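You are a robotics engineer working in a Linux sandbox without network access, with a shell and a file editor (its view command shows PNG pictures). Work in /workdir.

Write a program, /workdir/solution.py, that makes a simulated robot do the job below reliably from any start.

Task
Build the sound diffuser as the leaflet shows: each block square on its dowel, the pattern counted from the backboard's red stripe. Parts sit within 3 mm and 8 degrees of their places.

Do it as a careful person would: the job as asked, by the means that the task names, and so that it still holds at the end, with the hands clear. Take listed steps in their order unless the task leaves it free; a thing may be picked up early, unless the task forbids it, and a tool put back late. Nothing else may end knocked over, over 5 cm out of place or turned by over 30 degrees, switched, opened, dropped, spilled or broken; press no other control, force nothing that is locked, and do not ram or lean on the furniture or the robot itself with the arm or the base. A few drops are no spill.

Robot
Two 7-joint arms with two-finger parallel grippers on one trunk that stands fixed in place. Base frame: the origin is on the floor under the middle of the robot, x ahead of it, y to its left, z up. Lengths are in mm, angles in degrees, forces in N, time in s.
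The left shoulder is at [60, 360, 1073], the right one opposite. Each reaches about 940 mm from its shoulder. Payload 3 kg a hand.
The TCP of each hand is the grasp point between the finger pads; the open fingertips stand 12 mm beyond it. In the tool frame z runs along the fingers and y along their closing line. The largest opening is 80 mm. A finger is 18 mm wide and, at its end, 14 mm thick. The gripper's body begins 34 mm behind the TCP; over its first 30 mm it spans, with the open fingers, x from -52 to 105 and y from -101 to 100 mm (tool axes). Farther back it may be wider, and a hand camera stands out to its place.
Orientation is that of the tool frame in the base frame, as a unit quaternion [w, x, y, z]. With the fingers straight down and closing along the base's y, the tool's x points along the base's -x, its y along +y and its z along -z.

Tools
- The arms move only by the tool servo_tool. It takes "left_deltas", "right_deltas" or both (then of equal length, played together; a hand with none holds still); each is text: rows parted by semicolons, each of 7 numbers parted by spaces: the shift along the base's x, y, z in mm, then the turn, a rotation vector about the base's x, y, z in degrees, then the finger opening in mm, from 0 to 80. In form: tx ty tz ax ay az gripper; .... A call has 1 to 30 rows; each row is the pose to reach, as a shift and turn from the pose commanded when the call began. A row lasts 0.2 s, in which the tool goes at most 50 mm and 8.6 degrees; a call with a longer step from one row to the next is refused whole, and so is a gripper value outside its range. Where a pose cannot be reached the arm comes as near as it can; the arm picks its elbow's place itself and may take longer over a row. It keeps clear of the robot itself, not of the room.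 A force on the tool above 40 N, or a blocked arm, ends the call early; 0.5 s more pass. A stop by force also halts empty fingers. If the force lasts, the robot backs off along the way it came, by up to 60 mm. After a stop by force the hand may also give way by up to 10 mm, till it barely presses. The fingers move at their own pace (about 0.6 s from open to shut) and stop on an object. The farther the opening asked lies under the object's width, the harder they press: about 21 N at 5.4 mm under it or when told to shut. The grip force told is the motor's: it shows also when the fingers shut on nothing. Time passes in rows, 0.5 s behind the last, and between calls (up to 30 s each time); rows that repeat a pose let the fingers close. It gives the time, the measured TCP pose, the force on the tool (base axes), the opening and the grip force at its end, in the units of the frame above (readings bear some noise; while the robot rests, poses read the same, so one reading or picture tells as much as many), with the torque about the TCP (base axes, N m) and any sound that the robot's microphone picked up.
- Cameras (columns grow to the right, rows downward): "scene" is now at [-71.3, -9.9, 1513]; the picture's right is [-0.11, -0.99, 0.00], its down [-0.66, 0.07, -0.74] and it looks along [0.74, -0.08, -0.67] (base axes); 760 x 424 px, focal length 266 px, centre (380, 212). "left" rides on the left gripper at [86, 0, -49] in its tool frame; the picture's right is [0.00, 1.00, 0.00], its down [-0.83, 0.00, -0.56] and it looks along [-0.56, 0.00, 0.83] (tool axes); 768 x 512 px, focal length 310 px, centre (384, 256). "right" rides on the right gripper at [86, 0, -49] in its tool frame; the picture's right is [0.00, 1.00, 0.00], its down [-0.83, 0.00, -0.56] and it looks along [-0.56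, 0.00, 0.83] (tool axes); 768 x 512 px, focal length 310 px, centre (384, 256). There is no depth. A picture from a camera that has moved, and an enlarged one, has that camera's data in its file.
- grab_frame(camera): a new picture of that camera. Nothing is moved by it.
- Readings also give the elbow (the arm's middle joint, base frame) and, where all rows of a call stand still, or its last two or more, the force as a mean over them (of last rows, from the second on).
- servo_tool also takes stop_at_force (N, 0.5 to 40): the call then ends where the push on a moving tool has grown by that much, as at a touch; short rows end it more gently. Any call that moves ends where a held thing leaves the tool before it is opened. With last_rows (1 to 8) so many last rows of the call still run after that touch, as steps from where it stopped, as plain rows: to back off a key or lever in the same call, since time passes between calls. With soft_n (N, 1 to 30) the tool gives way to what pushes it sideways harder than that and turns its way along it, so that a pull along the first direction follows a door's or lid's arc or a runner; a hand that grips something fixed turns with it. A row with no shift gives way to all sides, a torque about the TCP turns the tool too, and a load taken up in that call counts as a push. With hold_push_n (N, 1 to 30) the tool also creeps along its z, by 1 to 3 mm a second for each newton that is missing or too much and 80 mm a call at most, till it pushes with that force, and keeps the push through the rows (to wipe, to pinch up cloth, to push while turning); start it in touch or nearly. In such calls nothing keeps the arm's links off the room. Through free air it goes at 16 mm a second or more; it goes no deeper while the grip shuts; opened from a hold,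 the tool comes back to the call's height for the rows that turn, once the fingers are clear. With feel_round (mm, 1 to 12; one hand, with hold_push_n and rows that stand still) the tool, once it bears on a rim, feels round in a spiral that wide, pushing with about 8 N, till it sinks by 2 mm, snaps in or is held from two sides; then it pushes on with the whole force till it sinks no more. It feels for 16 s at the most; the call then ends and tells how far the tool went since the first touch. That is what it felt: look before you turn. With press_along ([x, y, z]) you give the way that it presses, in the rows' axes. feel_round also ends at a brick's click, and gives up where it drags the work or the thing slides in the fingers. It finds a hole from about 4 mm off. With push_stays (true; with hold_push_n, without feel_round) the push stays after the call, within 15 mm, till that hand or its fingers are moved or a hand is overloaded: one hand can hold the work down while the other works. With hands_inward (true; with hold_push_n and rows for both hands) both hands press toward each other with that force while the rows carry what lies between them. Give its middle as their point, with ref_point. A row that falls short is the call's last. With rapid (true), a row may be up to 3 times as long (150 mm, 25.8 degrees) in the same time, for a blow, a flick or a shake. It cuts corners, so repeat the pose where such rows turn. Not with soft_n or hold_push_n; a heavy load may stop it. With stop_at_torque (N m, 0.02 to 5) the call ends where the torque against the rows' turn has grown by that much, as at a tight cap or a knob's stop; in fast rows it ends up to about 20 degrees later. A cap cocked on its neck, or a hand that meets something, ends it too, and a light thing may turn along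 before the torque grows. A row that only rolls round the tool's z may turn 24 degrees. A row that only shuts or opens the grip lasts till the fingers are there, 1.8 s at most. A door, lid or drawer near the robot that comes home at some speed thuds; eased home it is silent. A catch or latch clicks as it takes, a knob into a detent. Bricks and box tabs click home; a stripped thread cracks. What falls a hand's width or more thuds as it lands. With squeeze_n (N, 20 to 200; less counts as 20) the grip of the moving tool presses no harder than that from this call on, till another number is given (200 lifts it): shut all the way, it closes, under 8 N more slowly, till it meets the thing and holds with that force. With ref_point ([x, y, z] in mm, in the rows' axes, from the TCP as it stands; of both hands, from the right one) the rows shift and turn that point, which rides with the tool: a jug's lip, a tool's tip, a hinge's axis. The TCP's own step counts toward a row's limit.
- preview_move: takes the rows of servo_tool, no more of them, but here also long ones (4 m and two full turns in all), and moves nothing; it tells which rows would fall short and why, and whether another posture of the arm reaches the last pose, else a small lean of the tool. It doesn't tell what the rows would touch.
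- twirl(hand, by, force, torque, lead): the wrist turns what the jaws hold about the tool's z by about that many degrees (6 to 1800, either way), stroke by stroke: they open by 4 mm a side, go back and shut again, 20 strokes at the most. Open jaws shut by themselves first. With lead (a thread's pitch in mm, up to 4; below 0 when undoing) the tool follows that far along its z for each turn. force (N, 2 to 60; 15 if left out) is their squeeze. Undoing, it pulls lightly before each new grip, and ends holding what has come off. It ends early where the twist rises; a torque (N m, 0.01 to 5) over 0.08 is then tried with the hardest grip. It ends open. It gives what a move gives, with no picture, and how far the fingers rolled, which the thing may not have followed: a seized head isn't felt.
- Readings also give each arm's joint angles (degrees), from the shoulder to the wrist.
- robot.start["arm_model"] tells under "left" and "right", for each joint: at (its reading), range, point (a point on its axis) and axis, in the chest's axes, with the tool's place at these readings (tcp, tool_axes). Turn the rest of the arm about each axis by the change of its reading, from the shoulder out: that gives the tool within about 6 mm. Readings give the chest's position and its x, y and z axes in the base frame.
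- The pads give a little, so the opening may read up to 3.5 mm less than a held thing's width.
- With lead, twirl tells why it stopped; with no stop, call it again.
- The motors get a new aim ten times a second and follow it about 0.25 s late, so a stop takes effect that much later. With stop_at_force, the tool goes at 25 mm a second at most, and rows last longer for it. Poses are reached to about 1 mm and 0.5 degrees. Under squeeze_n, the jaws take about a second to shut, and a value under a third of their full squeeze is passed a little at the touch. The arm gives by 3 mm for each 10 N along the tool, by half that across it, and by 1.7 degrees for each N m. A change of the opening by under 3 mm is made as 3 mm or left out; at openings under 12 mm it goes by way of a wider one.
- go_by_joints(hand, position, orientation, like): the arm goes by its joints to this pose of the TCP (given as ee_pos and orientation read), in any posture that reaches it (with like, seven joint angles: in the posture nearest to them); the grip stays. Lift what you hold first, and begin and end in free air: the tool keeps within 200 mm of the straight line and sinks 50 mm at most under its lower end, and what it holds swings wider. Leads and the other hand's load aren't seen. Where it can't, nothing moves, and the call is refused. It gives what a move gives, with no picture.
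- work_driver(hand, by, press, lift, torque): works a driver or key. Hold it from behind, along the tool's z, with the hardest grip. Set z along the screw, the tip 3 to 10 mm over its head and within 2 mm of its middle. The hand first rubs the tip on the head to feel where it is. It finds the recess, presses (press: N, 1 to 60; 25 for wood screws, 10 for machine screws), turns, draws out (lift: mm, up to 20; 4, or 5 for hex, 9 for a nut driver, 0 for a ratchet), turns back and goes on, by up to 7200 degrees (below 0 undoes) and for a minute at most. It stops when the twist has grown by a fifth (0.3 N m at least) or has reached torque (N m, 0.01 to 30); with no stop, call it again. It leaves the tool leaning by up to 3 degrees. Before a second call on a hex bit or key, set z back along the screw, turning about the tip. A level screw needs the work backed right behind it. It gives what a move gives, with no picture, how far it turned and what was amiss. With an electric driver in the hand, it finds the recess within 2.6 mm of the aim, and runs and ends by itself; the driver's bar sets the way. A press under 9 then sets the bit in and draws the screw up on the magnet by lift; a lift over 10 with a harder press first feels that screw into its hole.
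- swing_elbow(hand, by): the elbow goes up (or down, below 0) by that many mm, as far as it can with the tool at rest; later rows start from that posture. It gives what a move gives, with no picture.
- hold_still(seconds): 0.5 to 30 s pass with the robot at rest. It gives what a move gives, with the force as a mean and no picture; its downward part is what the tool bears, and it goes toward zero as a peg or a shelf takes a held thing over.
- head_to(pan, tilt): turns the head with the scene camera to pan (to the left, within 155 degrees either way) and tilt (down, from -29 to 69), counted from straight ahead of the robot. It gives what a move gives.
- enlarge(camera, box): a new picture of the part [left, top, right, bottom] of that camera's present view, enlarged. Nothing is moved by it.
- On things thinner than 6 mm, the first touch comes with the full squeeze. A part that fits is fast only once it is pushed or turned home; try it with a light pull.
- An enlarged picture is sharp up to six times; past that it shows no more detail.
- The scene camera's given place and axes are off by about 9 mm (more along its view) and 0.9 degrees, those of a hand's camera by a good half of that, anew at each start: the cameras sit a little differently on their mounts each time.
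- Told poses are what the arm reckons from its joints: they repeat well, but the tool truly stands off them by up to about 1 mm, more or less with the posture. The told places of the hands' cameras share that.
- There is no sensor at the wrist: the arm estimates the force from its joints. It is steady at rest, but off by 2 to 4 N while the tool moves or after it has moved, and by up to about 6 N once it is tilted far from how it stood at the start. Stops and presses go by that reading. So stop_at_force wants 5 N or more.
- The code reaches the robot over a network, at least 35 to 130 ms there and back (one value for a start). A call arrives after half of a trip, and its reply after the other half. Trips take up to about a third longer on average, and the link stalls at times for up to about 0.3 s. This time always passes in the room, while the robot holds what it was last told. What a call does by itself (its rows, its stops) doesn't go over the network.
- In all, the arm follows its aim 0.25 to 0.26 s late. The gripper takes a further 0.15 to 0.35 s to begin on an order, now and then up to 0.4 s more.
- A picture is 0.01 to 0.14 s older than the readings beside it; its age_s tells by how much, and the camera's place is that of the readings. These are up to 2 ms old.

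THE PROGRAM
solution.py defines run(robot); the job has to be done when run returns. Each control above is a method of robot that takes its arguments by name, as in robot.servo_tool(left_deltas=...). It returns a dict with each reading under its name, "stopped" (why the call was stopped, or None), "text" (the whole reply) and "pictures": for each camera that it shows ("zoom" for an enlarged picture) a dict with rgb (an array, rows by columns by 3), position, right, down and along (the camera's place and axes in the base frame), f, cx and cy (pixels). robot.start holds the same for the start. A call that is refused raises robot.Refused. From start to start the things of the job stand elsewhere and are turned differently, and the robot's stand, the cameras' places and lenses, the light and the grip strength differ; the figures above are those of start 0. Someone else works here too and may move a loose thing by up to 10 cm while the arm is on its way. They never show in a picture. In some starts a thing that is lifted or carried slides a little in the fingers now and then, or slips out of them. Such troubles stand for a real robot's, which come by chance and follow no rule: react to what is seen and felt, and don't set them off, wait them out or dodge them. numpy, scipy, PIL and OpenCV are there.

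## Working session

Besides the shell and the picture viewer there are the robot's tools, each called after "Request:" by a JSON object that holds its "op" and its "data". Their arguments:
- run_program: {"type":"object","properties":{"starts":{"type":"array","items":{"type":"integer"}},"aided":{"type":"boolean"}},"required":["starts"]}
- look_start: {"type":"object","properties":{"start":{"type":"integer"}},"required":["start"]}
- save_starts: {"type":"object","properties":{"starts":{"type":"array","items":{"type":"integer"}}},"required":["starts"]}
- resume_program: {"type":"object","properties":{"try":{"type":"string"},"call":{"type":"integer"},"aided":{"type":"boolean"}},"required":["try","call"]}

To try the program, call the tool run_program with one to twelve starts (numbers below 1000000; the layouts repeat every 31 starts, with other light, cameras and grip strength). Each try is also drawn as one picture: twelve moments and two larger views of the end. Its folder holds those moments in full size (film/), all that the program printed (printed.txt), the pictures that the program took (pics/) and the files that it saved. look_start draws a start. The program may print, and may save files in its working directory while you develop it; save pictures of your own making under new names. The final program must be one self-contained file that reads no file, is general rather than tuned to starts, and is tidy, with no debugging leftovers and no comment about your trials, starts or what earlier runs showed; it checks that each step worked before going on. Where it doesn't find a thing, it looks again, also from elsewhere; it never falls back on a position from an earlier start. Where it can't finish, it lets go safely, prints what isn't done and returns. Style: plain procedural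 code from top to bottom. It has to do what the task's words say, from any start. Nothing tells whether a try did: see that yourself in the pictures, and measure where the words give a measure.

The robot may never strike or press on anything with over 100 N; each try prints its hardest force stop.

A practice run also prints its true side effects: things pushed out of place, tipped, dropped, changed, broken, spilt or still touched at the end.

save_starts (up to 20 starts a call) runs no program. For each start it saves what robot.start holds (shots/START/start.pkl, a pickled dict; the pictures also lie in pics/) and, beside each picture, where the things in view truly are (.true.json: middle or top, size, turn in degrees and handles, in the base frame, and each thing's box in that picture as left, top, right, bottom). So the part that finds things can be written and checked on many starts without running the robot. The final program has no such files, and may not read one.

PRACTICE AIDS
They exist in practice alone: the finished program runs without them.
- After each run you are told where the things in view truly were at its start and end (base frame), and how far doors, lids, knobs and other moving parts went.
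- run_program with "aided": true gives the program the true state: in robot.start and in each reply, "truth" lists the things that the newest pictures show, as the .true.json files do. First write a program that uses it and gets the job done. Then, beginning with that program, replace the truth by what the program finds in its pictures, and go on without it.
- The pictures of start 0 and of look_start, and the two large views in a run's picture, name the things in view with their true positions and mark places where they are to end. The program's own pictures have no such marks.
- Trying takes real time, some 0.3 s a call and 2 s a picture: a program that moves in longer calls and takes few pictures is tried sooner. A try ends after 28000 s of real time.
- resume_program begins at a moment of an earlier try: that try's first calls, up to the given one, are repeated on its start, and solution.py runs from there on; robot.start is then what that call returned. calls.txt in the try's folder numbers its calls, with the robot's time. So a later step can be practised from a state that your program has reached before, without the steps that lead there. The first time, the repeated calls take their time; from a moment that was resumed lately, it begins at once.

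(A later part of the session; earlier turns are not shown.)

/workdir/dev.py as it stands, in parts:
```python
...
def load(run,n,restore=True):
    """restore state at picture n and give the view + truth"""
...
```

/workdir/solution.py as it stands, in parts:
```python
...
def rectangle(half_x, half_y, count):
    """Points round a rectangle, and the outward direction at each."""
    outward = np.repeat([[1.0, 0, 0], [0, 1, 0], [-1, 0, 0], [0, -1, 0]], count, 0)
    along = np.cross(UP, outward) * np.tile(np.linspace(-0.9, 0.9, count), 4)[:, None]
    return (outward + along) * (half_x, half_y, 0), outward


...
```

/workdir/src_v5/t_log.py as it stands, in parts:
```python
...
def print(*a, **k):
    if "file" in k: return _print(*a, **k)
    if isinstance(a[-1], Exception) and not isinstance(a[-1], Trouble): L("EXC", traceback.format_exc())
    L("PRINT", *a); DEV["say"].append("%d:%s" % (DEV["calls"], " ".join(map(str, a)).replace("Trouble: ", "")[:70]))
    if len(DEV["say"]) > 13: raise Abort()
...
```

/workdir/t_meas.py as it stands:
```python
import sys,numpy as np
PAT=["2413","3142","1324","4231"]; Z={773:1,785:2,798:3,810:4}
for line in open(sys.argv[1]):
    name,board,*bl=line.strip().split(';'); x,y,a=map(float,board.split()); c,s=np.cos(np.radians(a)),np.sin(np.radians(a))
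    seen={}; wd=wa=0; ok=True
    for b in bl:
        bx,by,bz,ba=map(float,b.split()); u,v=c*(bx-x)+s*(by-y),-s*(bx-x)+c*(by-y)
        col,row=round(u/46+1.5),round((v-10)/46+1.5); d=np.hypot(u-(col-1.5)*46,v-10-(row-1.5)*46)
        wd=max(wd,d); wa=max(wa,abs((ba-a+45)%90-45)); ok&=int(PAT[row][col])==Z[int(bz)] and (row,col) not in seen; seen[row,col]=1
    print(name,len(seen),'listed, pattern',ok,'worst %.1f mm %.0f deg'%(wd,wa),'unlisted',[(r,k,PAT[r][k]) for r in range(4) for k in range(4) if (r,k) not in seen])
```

Request:
{"op": "run_program", "data": {"starts": [255,256,257,258,259,260,261,262,263,264,265,266]}}

```text
start 255: the program ran to its end; ended at 914 s after 473 calls; force stops 0; side effects: none; picture: runs/026_start255/film.png
truly, at the start (base frame, mm): dowel backboard middle [765.0, 78.0, 756.0], turned 167.0 degrees; low block middle [847.0, 346.0, 764.0], turned 15.0 degrees; low block middle [704.0, 321.0, 764.0], turned -90.0 degrees; low block middle [581.0, 45.0, 755.0], turned 168.0 degrees; low block middle [704.0, -239.0, 764.0], turned -94.0 degrees; short block middle [588.0, 239.0, 767.0], turned -91.0 degrees; short block middle [704.0, 399.0, 776.0], turned -91.0 degrees; short block middle [697.0, -431.0, 767.0], turned 43.0 degrees; short block middle [720.0, -164.0, 776.0], turned 179.0 degrees; medium block middle [782.0, 399.0, 789.0], turned -86.0 degrees; medium block middle [927.0, 479.0, 780.0], turned -3.0 degrees; medium block middle [782.0, -161.0, 789.0], turned -86.0 degrees; medium block middle [621.0, -176.0, 789.0], turned 55.0 degrees; tall block middle [782.0, 321.0, 801.0], turned -91.0 degrees; tall block middle [934.0, 135.0, 792.0], turned -90.0 degrees; tall block middle [782.0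, -239.0, 801.0], turned -85.0 degrees
truly, at the end (base frame, mm): dowel backboard middle [765.0, 79.0, 756.0], turned 166.0 degrees; low block middle [757.0, 141.0, 773.0], turned -15.0 degrees; low block middle [790.0, 86.0, 773.0], turned -103.0 degrees; low block middle [679.0, 20.0, 773.0], turned -104.0 degrees; short block middle [846.0, 119.0, 785.0], turned -14.0 degrees; short block middle [768.0, -3.0, 785.0], turned -14.0 degrees; short block middle [702.0, 109.0, 785.0], turned 166.0 degrees; medium block middle [835.0, 75.0, 798.0], turned -104.0 degrees; medium block middle [724.0, 9.0, 798.0], turned -104.0 degrees; medium block middle [713.0, 153.0, 798.0], turned -104.0 degrees; medium block middle [779.0, 42.0, 798.0], turned 166.0 degrees; tall block middle [812.0, -14.0, 810.0], turned -13.0 degrees; tall block middle [801.0, 130.0, 810.0], turned -104.0 degrees; tall block middle [690.0, 64.0, 810.0], turned -104.0 degrees; tall block middle [746.0, 97.0, 810.0], turned -14.0 degrees
The diffuser is built.

start 256: the program ran to its end; ended at 938 s after 491 calls; force stops 0; side effects: none; picture: runs/026_start256/film.png
truly, at the start (base frame, mm): dowel backboard middle [761.0, 21.0, 756.0], turned -82.0 degrees; low block middle [813.0, 187.0, 755.0], turned -106.0 degrees; low block middle [704.0, 271.0, 764.0], turned -90.0 degrees; low block middle [667.0, -144.0, 755.0], turned -19.0 degrees; low block middle [704.0, -289.0, 764.0], turned -94.0 degrees; short block middle [598.0, 43.0, 767.0], turned 4.0 degrees; short block middle [704.0, 349.0, 776.0], turned -91.0 degrees; short block middle [689.0, -379.0, 767.0], turned 27.0 degrees; short block middle [704.0, -211.0, 776.0], turned -93.0 degrees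; medium block middle [782.0, 349.0, 789.0], turned -86.0 degrees; medium block middle [620.0, 180.0, 780.0], turned -171.0 degrees; medium block middle [772.0, -206.0, 789.0], turned -169.0 degrees; medium block middle [942.0, -212.0, 780.0], turned 21.0 degrees; tall block middle [782.0, 271.0, 801.0], turned -91.0 degrees; tall block middle [623.0, 288.0, 801.0], turned -126.0 degrees; tall block middle [782.0, -289.0, 801.0], turned -85.0 degrees
truly, at the end (base frame, mm): dowel backboard middle [762.0, 21.0, 756.0], turned -82.0 degrees; low block middle [784.0, 93.0, 773.0], turned -82.0 degrees; low block middle [707.0, -10.0, 773.0], turned -172.0 degrees; low block middle [849.0, -36.0, 773.0], turned 8.0 degrees; low block middle [745.0, 42.0, 773.0], turned -172.0 degrees; short block middle [836.0, 55.0, 785.0], turned -82.0 degrees; short block middle [694.0, 80.0, 785.0], turned -82.0 degrees; short block middle [798.0, 3.0, 785.0], turned 8.0 degrees; short block middle [759.0, -49.0, 785.0], turned 8.0 degrees; medium block middle [791.0, 48.0, 798.0], turned 8.0 degrees; medium block middle [843.0, 10.0, 798.0], turned 98.0 degrees; medium block middle [713.0, -55.0, 798.0], turned 98.0 degrees; medium block middle [739.0, 87.0, 798.0], turned 8.0 degrees; tall block middle [752.0, -4.0, 810.0], turned -82.0 degrees; tall block middle [830.0, 100.0, 810.0], turned -82.0 degrees; tall block middle [804.0, -42.0, 810.0], turned -172.0 degrees
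Trouble: the tall block is not where it was
The diffuser is built.

start 257: the program ran to its end; ended at 888 s after 448 calls; force stops 0; side effects: none; picture: runs/026_start257/film.png
truly, at the start (base frame, mm): dowel backboard middle [762.0, 34.0, 756.0], turned -90.0 degrees; low block middle [615.0, 241.0, 764.0], turned -31.0 degrees; low block middle [698.0, 267.0, 764.0], turned -89.0 degrees; low block middle [683.0, -378.0, 755.0], turned -151.0 degrees; low block middle [704.0, -289.0, 764.0], turned -94.0 degrees; short block middle [747.0, 186.0, 767.0], turned -105.0 degrees; short block middle [714.0, 326.0, 776.0], turned 83.0 degrees; short block middle [597.0, -296.0, 776.0], turned 176.0 degrees; short block middle [704.0, -211.0, 776.0], turned -93.0 degrees; medium block middle [775.0, 345.0, 789.0], turned -86.0 degrees; medium block middle [857.0, 184.0, 780.0], turned 140.0 degrees; medium block middle [772.0, -204.0, 789.0], turned 114.0 degrees; medium block middle [706.0, -127.0, 780.0], turned 156.0 degrees; tall block middle [776.0, 267.0, 801.0], turned -90.0 degrees; tall block middle [811.0, 482.0, 792.0], turned 58.0 degrees; tall block middle [782.0, -289.0, 801.0], turned -85.0 degrees
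truly, at the end (base frame, mm): dowel backboard middle [761.0, 33.0, 756.0], turned -90.0 degrees; low block middle [839.0, -35.0, 773.0], turned -90.0 degrees; low block middle [703.0, 11.0, 773.0], turned -90.0 degrees; low block middle [794.0, 102.0, 773.0], turned 91.0 degrees; low block middle [749.0, 56.0, 773.0], turned -91.0 degrees; short block middle [840.0, 56.0, 785.0], turned 90.0 degrees; short block middle [703.0, 101.0, 785.0], turned 90.0 degrees; short block middle [748.0, -35.0, 785.0], turned 180.0 degrees; medium block middle [794.0, 56.0, 798.0], turned 0.0 degrees; medium block middle [839.0, 10.0, 798.0], turned 180.0 degrees; medium block middle [703.0, -35.0, 798.0], turned 0.0 degrees; medium block middle [748.0, 102.0, 798.0], turned 180.0 degrees; tall block middle [749.0, 10.0, 810.0], turned -90.0 degrees; tall block middle [839.0, 102.0, 810.0], turned 89.0 degrees; tall block middle [703.0, 56.0, 810.0], turned -90.0 degrees; tall block middle [794.0, -35.0, 810.0], turned -179.0 degrees
The diffuser is built.

start 258: the program ran to its end; ended at 923 s after 484 calls; force stops 0; side effects: none; picture: runs/026_start258/film.png
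truly, at the start (base frame, mm): dowel backboard middle [779.0, 58.0, 756.0], turned -97.0 degrees; low block middle [606.0, 293.0, 764.0], turned 42.0 degrees; low block middle [704.0, 271.0, 764.0], turned -90.0 degrees; low block middle [725.0, -388.0, 755.0], turned 136.0 degrees; low block middle [704.0, -289.0, 764.0], turned -94.0 degrees; short block middle [598.0, 148.0, 767.0], turned -153.0 degrees; short block middle [700.0, 362.0, 776.0], turned -118.0 degrees; short block middle [807.0, -130.0, 767.0], turned -18.0 degrees; short block middle [704.0, -211.0, 776.0], turned -93.0 degrees; medium block middle [779.0, 436.0, 762.0], turned 81.0 degrees; medium block middle [950.0, 303.0, 780.0], turned -72.0 degrees; medium block middle [782.0, -211.0, 789.0], turned -86.0 degrees; medium block middle [697.0, -98.0, 780.0], turned -91.0 degrees; tall block middle [782.0, 271.0, 801.0], turned -91.0 degrees; tall block middle [937.0, 466.0, 792.0], turned -58.0 degrees; tall block middle [782.0, -289.0, 801.0], turned -85.0 degrees
truly, at the end (base frame, mm): dowel backboard middle [779.0, 57.0, 756.0], turned -97.0 degrees; low block middle [848.0, -20.0, 773.0], turned -8.0 degrees; low block middle [769.0, 81.0, 773.0], turned 173.0 degrees; low block middle [820.0, 121.0, 773.0], turned 173.0 degrees; low block middle [718.0, 42.0, 773.0], turned -97.0 degrees; short block middle [860.0, 70.0, 785.0], turned 82.0 degrees; short block middle [809.0, 30.0, 785.0], turned -97.0 degrees; short block middle [729.0, 133.0, 785.0], turned 173.0 degrees; short block middle [757.0, -9.0, 785.0], turned -7.0 degrees; medium block middle [713.0, -3.0, 798.0], turned 172.0 degrees; medium block middle [775.0, 126.0, 798.0], turned -97.0 degrees; medium block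 middle [814.0, 76.0, 798.0], turned -7.0 degrees; medium block middle [854.0, 25.0, 798.0], turned -8.0 degrees; tall block middle [865.0, 115.0, 810.0], turned -97.0 degrees; tall block middle [724.0, 87.0, 810.0], turned 173.0 degrees; tall block middle [803.0, -14.0, 810.0], turned -8.0 degrees
Trouble: the short block is not where it was
The diffuser is built.

start 259: the program ran to its end; ended at 846 s after 439 calls; force stops 0; side effects: none; picture: runs/026_start259/film.png
truly, at the start (base frame, mm): dowel backboard middle [776.0, -3.0, 756.0], turned 38.0 degrees; low block middle [738.0, 198.0, 755.0], turned -125.0 degrees; low block middle [704.0, 271.0, 764.0], turned -90.0 degrees; low block middle [596.0, -216.0, 764.0], turned 161.0 degrees; low block middle [704.0, -289.0, 764.0], turned -94.0 degrees; short block middle [762.0, 469.0, 767.0], turned 132.0 degrees; short block middle [704.0, 349.0, 776.0], turned -91.0 degrees; short block middle [664.0, -381.0, 767.0], turned -139.0 degrees; short block middle [715.0, -209.0, 776.0], turned -31.0 degrees; medium block middle [782.0, 349.0, 789.0], turned -86.0 degrees; medium block middle [899.0, 448.0, 780.0], turned 152.0 degrees; medium block middle [782.0, -211.0, 789.0], turned -86.0 degrees; medium block middle [860.0, -289.0, 789.0], turned -90.0 degrees; tall block middle [782.0, 271.0, 801.0], turned -91.0 degrees; tall block middle [590.0, 198.0, 792.0], turned 15.0 degrees; tall block middle [783.0, -322.0, 801.0], turned 132.0 degrees
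truly, at the end (base frame, mm): dowel backboard middle [777.0, -5.0, 756.0], turned 37.0 degrees; low block middle [785.0, 98.0, 773.0], turned -144.0 degrees; low block middle [830.0, -39.0, 773.0], turned 127.0 degrees; low block middle [702.0, -19.0, 773.0], turned -54.0 degrees; short block middle [776.0, 35.0, 785.0], turned 127.0 degrees; short block middle [840.0, 25.0, 785.0], turned -143.0 degrees; short block middle [757.0, -93.0, 785.0], turned -53.0 degrees; short block middle [712.0, 45.0, 785.0], turned -144.0 degrees; medium block middle [730.0, -56.0, 798.0], turned -54.0 degrees; medium block middle [749.0, 71.0, 798.0], turned 127.0 degrees; medium block middle [867.0, -11.0, 798.0], turned 36.0 degrees; medium block middle [739.0, 7.0, 798.0], turned -54.0 degrees; tall block middle [793.0, -65.0, 810.0], turned -143.0 degrees; tall block middle [813.0, 62.0, 810.0], turned 36.0 degrees; tall block middle [803.0, -2.0, 810.0], turned 126.0 degrees; tall block middle [675.0, 17.0, 810.0], turned 127.0 degrees
The diffuser is built.

start 260: the program ran to its end; ended at 981 s after 484 calls; force stops 0; side effects: none; picture: runs/026_start260/film.png
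truly, at the start (base frame, mm): dowel backboard middle [790.0, 24.0, 756.0], turned -85.0 degrees; low block middle [593.0, 137.0, 755.0], turned 156.0 degrees; low block middle [696.0, 217.0, 764.0], turned -93.0 degrees; low block middle [574.0, -278.0, 761.0], turned -136.0 degrees; low block middle [704.0, -364.0, 764.0], turned 15.0 degrees; short block middle [627.0, 295.0, 776.0], turned 116.0 degrees; short block middle [700.0, 295.0, 776.0], turned -95.0 degrees; short block middle [733.0, -498.0, 767.0], turned 140.0 degrees; short block middle [648.0, -243.0, 776.0], turned 175.0 degrees; medium block middle [778.0, 290.0, 789.0], turned -90.0 degrees; medium block middle [801.0, 405.0, 780.0], turned 105.0 degrees; medium block middle [782.0, -261.0, 789.0], turned -86.0 degrees; medium block middle [860.0, -425.0, 775.0], turned 89.0 degrees; tall block middle [774.0, 212.0, 801.0], turned -94.0 degrees; tall block middle [729.0, 509.0, 792.0], turned 116.0 degrees; tall block middle [786.0, -330.0, 801.0], turned 63.0 degrees
truly, at the end (base frame, mm): dowel backboard middle [789.0, 25.0, 756.0], turned -86.0 degrees; low block middle [872.0, -37.0, 773.0], turned -176.0 degrees; low block middle [775.0, 47.0, 773.0], turned -176.0 degrees; low block middle [817.0, 96.0, 773.0], turned -176.0 degrees; low block middle [733.0, -1.0, 773.0], turned 94.0 degrees; short block middle [725.0, 89.0, 785.0], turned 95.0 degrees; short block middle [865.0, 54.0, 785.0], turned -175.0 degrees; short block middle [824.0, 5.0, 785.0], turned -85.0 degrees; short block middle [781.0, -44.0, 785.0], turned 95.0 degrees; medium block middle [869.0, 9.0, 798.0], turned 5.0 degrees; medium block middle [820.0, 51.0, 798.0], turned 5.0 degrees; medium block middle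 [771.0, 92.0, 798.0], turned 4.0 degrees; medium block middle [736.0, -47.0, 798.0], turned 4.0 degrees; tall block middle [729.0, 44.0, 810.0], turned -86.0 degrees; tall block middle [862.0, 100.0, 810.0], turned 4.0 degrees; tall block middle [778.0, 2.0, 810.0], turned 5.0 degrees
Trouble: the low block is not where it was
The diffuser is built.

start 261: the program ran to its end; ended at 904 s after 471 calls; force stops 0; side effects: none; picture: runs/026_start261/film.png
truly, at the start (base frame, mm): dowel backboard middle [790.0, 79.0, 756.0], turned 61.0 degrees; low block middle [599.0, 118.0, 755.0], turned 0.0 degrees; low block middle [704.0, 271.0, 764.0], turned -90.0 degrees; low block middle [849.0, -235.0, 764.0], turned -114.0 degrees; low block middle [704.0, -289.0, 764.0], turned -94.0 degrees; short block middle [626.0, 271.0, 776.0], turned -89.0 degrees; short block middle [704.0, 349.0, 776.0], turned -91.0 degrees; short block middle [811.0, -111.0, 767.0], turned 106.0 degrees; short block middle [704.0, -211.0, 776.0], turned -93.0 degrees; medium block middle [782.0, 349.0, 789.0], turned -86.0 degrees; medium block middle [936.0, 316.0, 780.0], turned 46.0 degrees; medium block middle [782.0, -211.0, 789.0], turned -86.0 degrees; medium block middle [888.0, -317.0, 789.0], turned -53.0 degrees; tall block middle [782.0, 271.0, 801.0], turned -91.0 degrees; tall block middle [822.0, 465.0, 792.0], turned -8.0 degrees; tall block middle [782.0, -289.0, 801.0], turned -85.0 degrees
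truly, at the end (base frame, mm): dowel backboard middle [789.0, 78.0, 756.0], turned 61.0 degrees; low block middle [851.0, 70.0, 773.0], turned -29.0 degrees; low block middle [789.0, 52.0, 773.0], turned -119.0 degrees; low block middle [754.0, 176.0, 773.0], turned -29.0 degrees; low block middle [727.0, 35.0, 773.0], turned -119.0 degrees; short block middle [834.0, 132.0, 785.0], turned -29.0 degrees; short block middle [806.0, -10.0, 785.0], turned -119.0 degrees; short block middle [772.0, 115.0, 785.0], turned 150.0 degrees; short block middle [709.0, 97.0, 785.0], turned -119.0 degrees; medium block middle [874.0, 109.0, 798.0], turned -30.0 degrees; medium block middle [732.0, 137.0, 798.0], turned 61.0 degrees; medium block middle [767.0, 12.0, 798.0], turned 151.0 degrees; medium block middle [749.0, 75.0, 798.0], turned -29.0 degrees; tall block middle [812.0, 92.0, 810.0], turned -29.0 degrees; tall block middle [829.0, 30.0, 810.0], turned -29.0 degrees; tall block middle [687.0, 57.0, 810.0], turned -119.0 degrees
The diffuser is built.

start 262: the program ran to its end; ended at 896 s after 464 calls; force stops 0; side effects: none; picture: runs/026_start262/film.png
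truly, at the start (base frame, mm): dowel backboard middle [753.0, 25.0, 756.0], turned -92.0 degrees; low block middle [798.0, 179.0, 755.0], turned -146.0 degrees; low block middle [704.0, 271.0, 764.0], turned -90.0 degrees; low block middle [798.0, -123.0, 755.0], turned 180.0 degrees; low block middle [704.0, -289.0, 764.0], turned -94.0 degrees; short block middle [590.0, 148.0, 767.0], turned 76.0 degrees; short block middle [704.0, 349.0, 776.0], turned -91.0 degrees; short block middle [613.0, -323.0, 776.0], turned -122.0 degrees; short block middle [704.0, -211.0, 776.0], turned -93.0 degrees; medium block middle [782.0, 349.0, 789.0], turned -86.0 degrees; medium block middle [943.0, 368.0, 780.0], turned 121.0 degrees; medium block middle [782.0, -211.0, 789.0], turned -86.0 degrees; medium block middle [946.0, -259.0, 780.0], turned -68.0 degrees; tall block middle [782.0, 271.0, 801.0], turned -91.0 degrees; tall block middle [913.0, 82.0, 792.0], turned -77.0 degrees; tall block middle [772.0, -274.0, 801.0], turned 13.0 degrees
truly, at the end (base frame, mm): dowel backboard middle [750.0, 24.0, 756.0], turned -94.0 degrees; low block middle [824.0, -49.0, 773.0], turned 176.0 degrees; low block middle [739.0, 48.0, 773.0], turned 176.0 degrees; low block middle [788.0, 90.0, 773.0], turned -4.0 degrees; low block middle [691.0, 5.0, 773.0], turned -94.0 degrees; short block middle [830.0, 42.0, 785.0], turned -4.0 degrees; short block middle [697.0, 96.0, 785.0], turned -94.0 degrees; short block middle [733.0, -43.0, 785.0], turned -4.0 degrees; medium block middle [785.0, 45.0, 798.0], turned -4.0 degrees; medium block middle [687.0, -40.0, 798.0], turned -4.0 degrees; medium block middle [827.0, -4.0, 798.0], turned -4.0 degrees; medium block middle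 [742.0, 93.0, 798.0], turned -94.0 degrees; tall block middle [693.0, 51.0, 810.0], turned -94.0 degrees; tall block middle [736.0, 2.0, 810.0], turned -94.0 degrees; tall block middle [778.0, -46.0, 810.0], turned -4.0 degrees; tall block middle [833.0, 87.0, 810.0], turned 176.0 degrees
The diffuser is built.

start 263: the program ran to its end; ended at 866 s after 453 calls; force stops 0; side effects: none; picture: runs/026_start263/film.png
truly, at the start (base frame, mm): dowel backboard middle [759.0, 12.0, 756.0], turned -156.0 degrees; low block middle [875.0, 197.0, 755.0], turned 14.0 degrees; low block middle [700.0, 278.0, 764.0], turned -89.0 degrees; low block middle [584.0, 98.0, 755.0], turned 176.0 degrees; low block middle [703.0, -282.0, 764.0], turned -92.0 degrees; short block middle [596.0, 227.0, 774.0], turned 129.0 degrees; short block middle [699.0, 356.0, 776.0], turned -91.0 degrees; short block middle [585.0, -141.0, 767.0], turned -2.0 degrees; short block middle [641.0, -223.0, 776.0], turned 8.0 degrees; medium block middle [765.0, 381.0, 789.0], turned 58.0 degrees; medium block middle [951.0, 325.0, 780.0], turned -32.0 degrees; medium block middle [778.0, -201.0, 789.0], turned -84.0 degrees; medium block middle [864.0, -235.0, 789.0], turned 139.0 degrees; tall block middle [783.0, 286.0, 801.0], turned -42.0 degrees; tall block middle [633.0, 357.0, 801.0], turned 74.0 degrees; tall block middle [781.0, -279.0, 801.0], turned -83.0 degrees
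truly, at the end (base frame, mm): dowel backboard middle [759.0, 13.0, 756.0], turned -156.0 degrees; low block middle [714.0, 57.0, 773.0], turned -66.0 degrees; low block middle [835.0, 12.0, 773.0], turned 114.0 degrees; low block middle [730.0, -86.0, 773.0], turned -156.0 degrees; short block middle [752.0, -26.0, 785.0], turned 114.0 degrees; short block middle [692.0, -3.0, 785.0], turned -156.0 degrees; short block middle [798.0, 95.0, 785.0], turned 25.0 degrees; short block middle [813.0, -48.0, 785.0], turned -66.0 degrees; medium block middle [816.0, 53.0, 798.0], turned 25.0 degrees; medium block middle [673.0, 38.0, 798.0], turned -66.0 degrees; medium block middle [794.0, -7.0, 798.0], turned 24.0 degrees; medium block middle [771.0, -67.0, 798.0], turned 115.0 degrees; tall block middle [711.0, -45.0, 810.0], turned -66.0 degrees; tall block middle [733.0, 16.0, 810.0], turned 24.0 degrees; tall block middle [756.0, 76.0, 810.0], turned -65.0 degrees; tall block middle [854.0, -29.0, 810.0], turned -156.0 degrees
The diffuser is built.

start 264: the program ran to its end; ended at 877 s after 451 calls; force stops 0; side effects: none; picture: runs/026_start264/film.png
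truly, at the start (base frame, mm): dowel backboard middle [743.0, 30.0, 756.0], turned -90.0 degrees; low block middle [846.0, 188.0, 755.0], turned 132.0 degrees; low block middle [704.0, 271.0, 764.0], turned -90.0 degrees; low block middle [590.0, -10.0, 755.0], turned 69.0 degrees; low block middle [704.0, -322.0, 764.0], turned -25.0 degrees; short block middle [588.0, 124.0, 767.0], turned 72.0 degrees; short block middle [704.0, 349.0, 776.0], turned -91.0 degrees; short block middle [604.0, -122.0, 767.0], turned -123.0 degrees; short block middle [642.0, -206.0, 776.0], turned 94.0 degrees; medium block middle [793.0, 339.0, 789.0], turned -139.0 degrees; medium block middle [933.0, 469.0, 780.0], turned -14.0 degrees; medium block middle [782.0, -211.0, 789.0], turned -86.0 degrees; medium block middle [885.0, -371.0, 772.0], turned -90.0 degrees; tall block middle [782.0, 271.0, 801.0], turned -91.0 degrees; tall block middle [622.0, 485.0, 792.0], turned 78.0 degrees; tall block middle [782.0, -289.0, 801.0], turned -85.0 degrees
truly, at the end (base frame, mm): dowel backboard middle [747.0, 31.0, 756.0], turned -90.0 degrees; low block middle [689.0, 8.0, 773.0], turned 90.0 degrees; low block middle [734.0, 53.0, 773.0], turned -180.0 degrees; low block middle [780.0, 99.0, 773.0], turned 0.0 degrees; low block middle [825.0, -37.0, 773.0], turned -89.0 degrees; short block middle [688.0, 99.0, 785.0], turned 90.0 degrees; short block middle [825.0, 53.0, 785.0], turned 90.0 degrees; short block middle [734.0, -38.0, 785.0], turned 90.0 degrees; medium block middle [825.0, 8.0, 798.0], turned -89.0 degrees; medium block middle [734.0, 99.0, 798.0], turned 0.0 degrees; medium block middle [779.0, 54.0, 798.0], turned 0.0 degrees; medium block middle [689.0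, -38.0, 798.0], turned -1.0 degrees; tall block middle [734.0, 8.0, 810.0], turned -90.0 degrees; tall block middle [825.0, 99.0, 810.0], turned 90.0 degrees; tall block middle [780.0, -37.0, 810.0], turned -90.0 degrees; tall block middle [689.0, 53.0, 810.0], turned -90.0 degrees
The diffuser is built.

start 265: the program ran to its end; ended at 1088 s after 562 calls; force stops 0; side effects: none; picture: runs/026_start265/film.png
truly, at the start (base frame, mm): dowel backboard middle [785.0, 7.0, 756.0], turned -31.0 degrees; low block middle [943.0, 450.0, 755.0], turned 38.0 degrees; low block middle [704.0, 271.0, 764.0], turned -90.0 degrees; low block middle [582.0, -126.0, 755.0], turned 87.0 degrees; low block middle [695.0, -286.0, 764.0], turned -97.0 degrees; short block middle [666.0, 494.0, 767.0], turned 96.0 degrees; short block middle [704.0, 349.0, 776.0], turned -91.0 degrees; short block middle [582.0, 38.0, 767.0], turned -14.0 degrees; short block middle [699.0, -208.0, 776.0], turned -96.0 degrees; medium block middle [774.0, 364.0, 789.0], turned 97.0 degrees; medium block middle [949.0, 313.0, 780.0], turned 94.0 degrees; medium block middle [776.0, -211.0, 789.0], turned -88.0 degrees; medium block middle [637.0, -371.0, 780.0], turned -121.0 degrees; tall block middle [788.0, 281.0, 801.0], turned 1.0 degrees; tall block middle [755.0, 196.0, 792.0], turned 9.0 degrees; tall block middle [773.0, -289.0, 801.0], turned -88.0 degrees
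truly, at the end (base frame, mm): dowel backboard middle [786.0, 8.0, 756.0], turned -31.0 degrees; low block middle [760.0, 8.0, 773.0], turned -31.0 degrees; low block middle [744.0, 71.0, 773.0], turned -31.0 degrees; low block middle [884.0, 40.0, 773.0], turned 59.0 degrees; low block middle [775.0, -55.0, 773.0], turned -121.0 degrees; short block middle [806.0, 87.0, 785.0], turned -121.0 degrees; short block middle [822.0, 24.0, 785.0], turned -121.0 degrees; short block middle [838.0, -39.0, 785.0], turned -31.0 degrees; short block middle [697.0, -8.0, 785.0], turned -31.0 degrees; medium block middle [783.0, 47.0, 798.0], turned -121.0 degrees; medium block middle [845.0, 63.0, 798.0], turned 149.0 degrees; medium block middle [720.0, 32.0, 798.0], turned -121.0 degrees; medium block middle [815.0, -78.0, 798.0], turned -121.0 degrees; tall block middle [861.0, 1.0, 810.0], turned -31.0 degrees; tall block middle [767.0, 110.0, 810.0], turned 59.0 degrees; tall block middle [799.0, -15.0, 810.0], turned -121.0 degrees
Trouble: the spot for the tall block was not free
The diffuser is built.

start 266: the program ran to its end; ended at 1153 s after 600 calls; force stops 0; side effects: none; picture: runs/026_start266/film.png
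truly, at the start (base frame, mm): dowel backboard middle [743.0, 30.0, 756.0], turned -90.0 degrees; low block middle [851.0, 180.0, 755.0], turned -86.0 degrees; low block middle [704.0, 271.0, 764.0], turned -90.0 degrees; low block middle [572.0, 6.0, 755.0], turned 12.0 degrees; low block middle [704.0, -289.0, 764.0], turned -94.0 degrees; short block middle [598.0, 377.0, 776.0], turned -115.0 degrees; short block middle [704.0, 349.0, 776.0], turned -91.0 degrees; short block middle [568.0, -278.0, 772.0], turned -97.0 degrees; short block middle [645.0, -218.0, 776.0], turned 152.0 degrees; medium block middle [782.0, 349.0, 789.0], turned -86.0 degrees; medium block middle [932.0, 448.0, 780.0], turned -70.0 degrees; medium block middle [782.0, -211.0, 789.0], turned -86.0 degrees; medium block middle [733.0, -117.0, 780.0], turned 39.0 degrees; tall block middle [782.0, 271.0, 801.0], turned -91.0 degrees; tall block middle [933.0, 114.0, 792.0], turned -168.0 degrees; tall block middle [749.0, -385.0, 762.0], turned 153.0 degrees
truly, at the end (base frame, mm): dowel backboard middle [743.0, 30.0, 756.0], turned -90.0 degrees; low block middle [684.0, 8.0, 773.0], turned 180.0 degrees; low block middle [730.0, 53.0, 773.0], turned -180.0 degrees; low block middle [821.0, -38.0, 773.0], turned 90.0 degrees; low block middle [776.0, 98.0, 773.0], turned 90.0 degrees; short block middle [821.0, 53.0, 785.0], turned -90.0 degrees; short block middle [730.0, -39.0, 785.0], turned -90.0 degrees; short block middle [684.0, 98.0, 785.0], turned -180.0 degrees; medium block middle [776.0, 52.0, 798.0], turned -90.0 degrees; medium block middle [685.0, -38.0, 798.0], turned -90.0 degrees; medium block middle [730.0, 98.0, 798.0], turned 0.0 degrees; medium block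 middle [821.0, 7.0, 798.0], turned 89.0 degrees; tall block middle [821.0, 98.0, 810.0], turned 0.0 degrees; tall block middle [730.0, 7.0, 810.0], turned -180.0 degrees; tall block middle [685.0, 53.0, 810.0], turned -90.0 degrees; tall block middle [776.0, -39.0, 810.0], turned -90.0 degrees
Trouble: the right arm was stopped: stopped in row 6 (right hand): the held thing left the tool; the commanded pose is now the measured one
Trouble: the right arm was stopped: stopped in row 4 (right hand): the held thing left the tool; the commanded pose is now the measured one
Trouble: the right arm was stopped: stopped in row 4 (right hand): the held thing left the tool; the commanded pose is now the measured one
Trouble: the left arm was stopped: stopped in row 3 (left hand): the held thing left the tool; the commanded pose is now the measured one
The diffuser is built.
```

```bash
cd /workdir; cat > m026.txt <<'E'
255;765 79 166;757 141 773 -15;790 86 773 -103;679 20 773 -104;846 119 785 -14;768 -3 785 -14;702 109 785 166;835 75 798 -104;724 9 798 -104;713 153 798 -104;779 42 798 166;812 -14 810 -13;801 130 810 -104;690 64 810 -104;746 97 810 -14
256;762 21 -82;784 93 773 -82;707 -10 773 -172;849 -36 773 8;745 42 773 -172;836 55 785 -82;694 80 785 -82;798 3 785 8;759 -49 785 8;791 48 798 8;843 10 798 98;713 -55 798 98;739 87 798 8;752 -4 810 -82;830 100 810 -82;804 -42 810 -172
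257;761 33 -90;839 -35 773 -90;703 11 773 -90;794 102 773 91;749 56 773 -91;840 56 785 90;703 101 785 90;748 -35 785 180;794 56 798 0;839 10 798 180;703 -35 798 0;748 102 798 180;749 10 810 -90;839 102 810 89;703 56 810 -90;794 -35 810 -179
258;779 57 -97;848 -20 773 -8;769 81 773 173;820 121 773 173;718 42 773 -97;860 70 785 82;809 30 785 -97;729 133 785 173;757 -9 785 -7;713 -3 798 172;775 126 798 -97;814 76 798 -7;854 25 798 -8;865 115 810 -97;724 87 810 173;803 -14 810 -8
259;777 -5 37;785 98 773 -144;830 -39 773 127;702 -19 773 -54;776 35 785 127;840 25 785 -143;757 -93 785 -53;712 45 785 -144;730 -56 798 -54;749 71 798 127;867 -11 798 36;739 7 798 -54;793 -65 810 -143;813 62 810 36;803 -2 810 126;675 17 810 127
260;789 25 -86;872 -37 773 -176;775 47 773 -176;817 96 773 -176;733 -1 773 94;725 89 785 95;865 54 785 -175;824 5 785 -85;781 -44 785 95;869 9 798 5;820 51 798 5;771 92 798 4;736 -47 798 4;729 44 810 -86;862 100 810 4;778 2 810 5
261;789 78 61;851 70 773 -29;789 52 773 -119;754 176 773 -29;727 35 773 -119;834 132 785 -29;806 -10 785 -119;772 115 785 150;709 97 785 -119;874 109 798 -30;732 137 798 61;767 12 798 151;749 75 798 -29;812 92 810 -29;829 30 810 -29;687 57 810 -119
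262;750 24 -94;824 -49 773 176;739 48 773 176;788 90 773 -4;691 5 773 -94;830 42 785 -4;697 96 785 -94;733 -43 785 -4;785 45 798 -4;687 -40 798 -4;827 -4 798 -4;742 93 798 -94;693 51 810 -94;736 2 810 -94;778 -46 810 -4;833 87 810 176
263;759 13 -156;714 57 773 -66;835 12 773 114;730 -86 773 -156;752 -26 785 114;692 -3 785 -156;798 95 785 25;813 -48 785 -66;816 53 798 25;673 38 798 -66;794 -7 798 24;771 -67 798 115;711 -45 810 -66;733 16 810 24;756 76 810 -65;854 -29 810 -156
264;747 31 -90;689 8 773 90;734 53 773 -180;780 99 773 0;825 -37 773 -89;688 99 785 90;825 53 785 90;734 -38 785 90;825 8 798 -89;734 99 798 0;779 54 798 0;689 -38 798 -1;734 8 810 -90;825 99 810 90;780 -37 810 -90;689 53 810 -90
265;786 8 -31;760 8 773 -31;744 71 773 -31;884 40 773 59;775 -55 773 -121;806 87 785 -121;822 24 785 -121;838 -39 785 -31;697 -8 785 -31;783 47 798 -121;845 63 798 149;720 32 798 -121;815 -78 798 -121;861 1 810 -31;767 110 810 59;799 -15 810 -121
266;743 30 -90;684 8 773 180;730 53 773 -180;821 -38 773 90;776 98 773 90;821 53 785 -90;730 -39 785 -90;684 98 785 -180;776 52 798 -90;685 -38 798 -90;730 98 798 0;821 7 798 89;821 98 810 0;730 7 810 -180;685 53 810 -90;776 -39 810 -90
E
python t_meas.py m026.txt
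cat > t_top.py <<'E'
# the last survey's hand pictures, warped to the board's top view at the level of each unlisted block
import sys,glob,os,json,cv2,numpy as np
PAT=["2413","3142","1324","4231"]; H={1:30,2:55,3:80,4:105}; tiles=[]
for batch in ('025','026'):
  for line in open(f'm{batch}.txt'):
    name,board,*bl=line.strip().split(';'); x,y,a=map(float,board.split()); c,s=np.cos(np.radians(a)),np.sin(np.radians(a))
    seen=set()
    for b in bl:
        bx,by=map(float,b.split()[:2]); u,v=c*(bx-x)+s*(by-y),-s*(bx-x)+c*(by-y); seen.add((round((v-10)/46+1.5),round(u/46+1.5)))
    P=sorted(glob.glob(f'runs/{batch}_start{name}/pics/*.png'),key=lambda p:int(os.path.basename(p).split('_')[0]))
    P=[p for p in P if p.endswith(('left.png','right.png'))][-10:]
    for r,k in [(r,k) for r in range(4) for k in range(4) if (r,k) not in seen]:
        u,v=(k-1.5)*46,(r-1.5)*46+10; mid=np.array([x+c*u-s*v,y+s*u+c*v,758+H[int(PAT[r][k])]])
        def score(p):
            j=json.load(open(p[:-3]+'json')); d=mid-j['position']; q=np.array([j['right'],j['down'],j['along']])@d
            return np.hypot(*d[:2])/abs(d[2])+9*(abs(q[0]/q[2])>1.1 or not -.75<q[1]/q[2]<.3)
        p=min(P,key=score); j=json.load(open(p[:-3]+'json')); g=(np.arange(200)-99.5)*.6; U,V=np.meshgrid(g,-g)
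        W=np.stack([c*U-s*V,s*U+c*V,0*U],-1)+mid-j['position']; q=W@np.array([j['right'],j['down'],j['along']]).T
        im=cv2.remap(cv2.imread(p),np.float32(j['f']*q[...,:2]/q[...,2:]+(j['cx']-.5,j['cy']-.5)),None,cv2.INTER_CUBIC)
        im=np.uint8(255*np.clip(im/np.percentile(im,98),0,1)**.7); cv2.rectangle(im,(63,63),(136,136),(0,255,0),1)
        cv2.putText(im,'%s %s'%(name,['','low','short','medium','tall'][int(PAT[r][k])]),(3,15),0,.5,(255,255,255),2); tiles.append(im)
while len(tiles)%7: tiles.append(tiles[0]*0)
cv2.imwrite('pics/a.png',np.vstack([np.hstack(tiles[i:i+7]) for i in range(0,len(tiles),7)]))
E
python t_top.py; cat runs/02[56]_start*/printed.txt | sed 's/row [0-9]*//; s/\[.*\]//' | sort | uniq -c | sort -rn | cut -c1-150; grep -c "left the tool" runs/02[56]_start*/printed.txt | grep -v ":0"
```

```text
255 14 listed, pattern True worst 1.2 mm 1 deg unlisted [(2, 0, '1'), (2, 2, '2')]
256 15 listed, pattern True worst 1.4 mm 0 deg unlisted [(0, 1, '4')]
257 15 listed, pattern True worst 1.4 mm 1 deg unlisted [(2, 2, '2')]
258 15 listed, pattern True worst 1.6 mm 1 deg unlisted [(1, 2, '4')]
259 15 listed, pattern True worst 1.7 mm 1 deg unlisted [(1, 1, '1')]
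260 15 listed, pattern True worst 1.6 mm 1 deg unlisted [(2, 3, '4')]
261 15 listed, pattern True worst 1.5 mm 1 deg unlisted [(2, 3, '4')]
262 15 listed, pattern True worst 1.5 mm 0 deg unlisted [(2, 2, '2')]
263 15 listed, pattern True worst 2.3 mm 1 deg unlisted [(1, 1, '1')]
264 15 listed, pattern True worst 1.4 mm 1 deg unlisted [(2, 2, '2')]
265 15 listed, pattern True worst 1.8 mm 0 deg unlisted [(0, 1, '4')]
266 15 listed, pattern True worst 1.4 mm 1 deg unlisted [(2, 2, '2')]
     24 The diffuser is built.
     12 Trouble: the left arm was stopped: stopped in  (left hand): the held thing left the tool; the commanded pose is now the measured one
      5 Trouble: the right arm was stopped: stopped in  (right hand): the held thing left the tool; the commanded pose is now the measured one
      3 Trouble: the left arm cannot reach 
      2 Trouble: the spot for the tall block was not free
      2 Trouble: the short block is not where it was
      2 Trouble: the low block is not where it was
      1 Trouble: the tall block missed its dowel at first and may have turned a neighbour
      1 Trouble: the tall block is not where it was
      1 Trouble: the medium block has its hole at the other end
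runs/025_start242/printed.txt:3
runs/025_start245/printed.txt:2
runs/025_start250/printed.txt:5
runs/025_start253/printed.txt:3
runs/026_start266/printed.txt:4
```

View /workdir/pics/a.png

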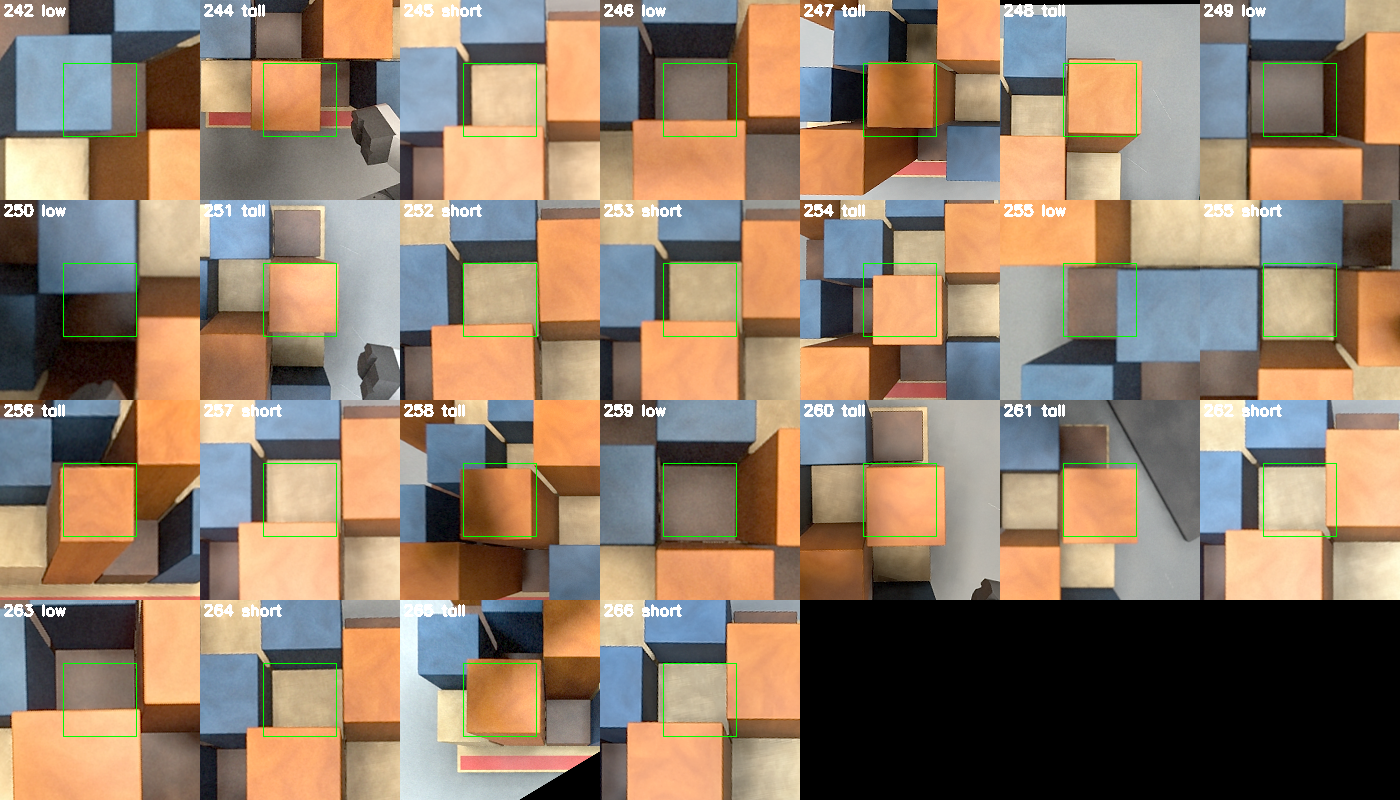

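```bash
cd /workdir && cmp solution.py runs/026_start266/solution.py && cmp solution.py runs/025_start242/solution.py && echo "same file as in the last 24 tries"; grep -n "^import\|^from" solution.py; grep -n "print(" solution.py; grep -n -i "truth\|pickle\|open(\|debug\|todo\|earlier\|practice" solution.py; python - <<'E'
import ast,re
src=open('/workdir/solution.py').read(); t=ast.parse(src)
names=[n.name for n in t.body if isinstance(n,(ast.FunctionDef,ast.ClassDef))]+[x.id for n in t.body if isinstance(n,ast.Assign) for tt in n.targets for x in ast.walk(tt) if isinstance(x,ast.Name)]
print('unused:',[n for n in names if len(re.findall(r'\b'+n+r'\b',src))<2])
E
```

```text
same file as in the last 24 tries
2:import itertools
3:from functools import partial
5:import cv2
6:import numpy as np
7:from scipy.ndimage import maximum_filter1d
8:from scipy.optimize import least_squares
9:from scipy.spatial.transform import Rotation
1708:            print("Trouble:", trouble)
1728:                print("The diffuser is built.")
1734:            print("Trouble:", trouble)
1738:    print("Not done: these dowels (row from the stripe, column) have no block:", free_dowels())
unused: ['run']
```

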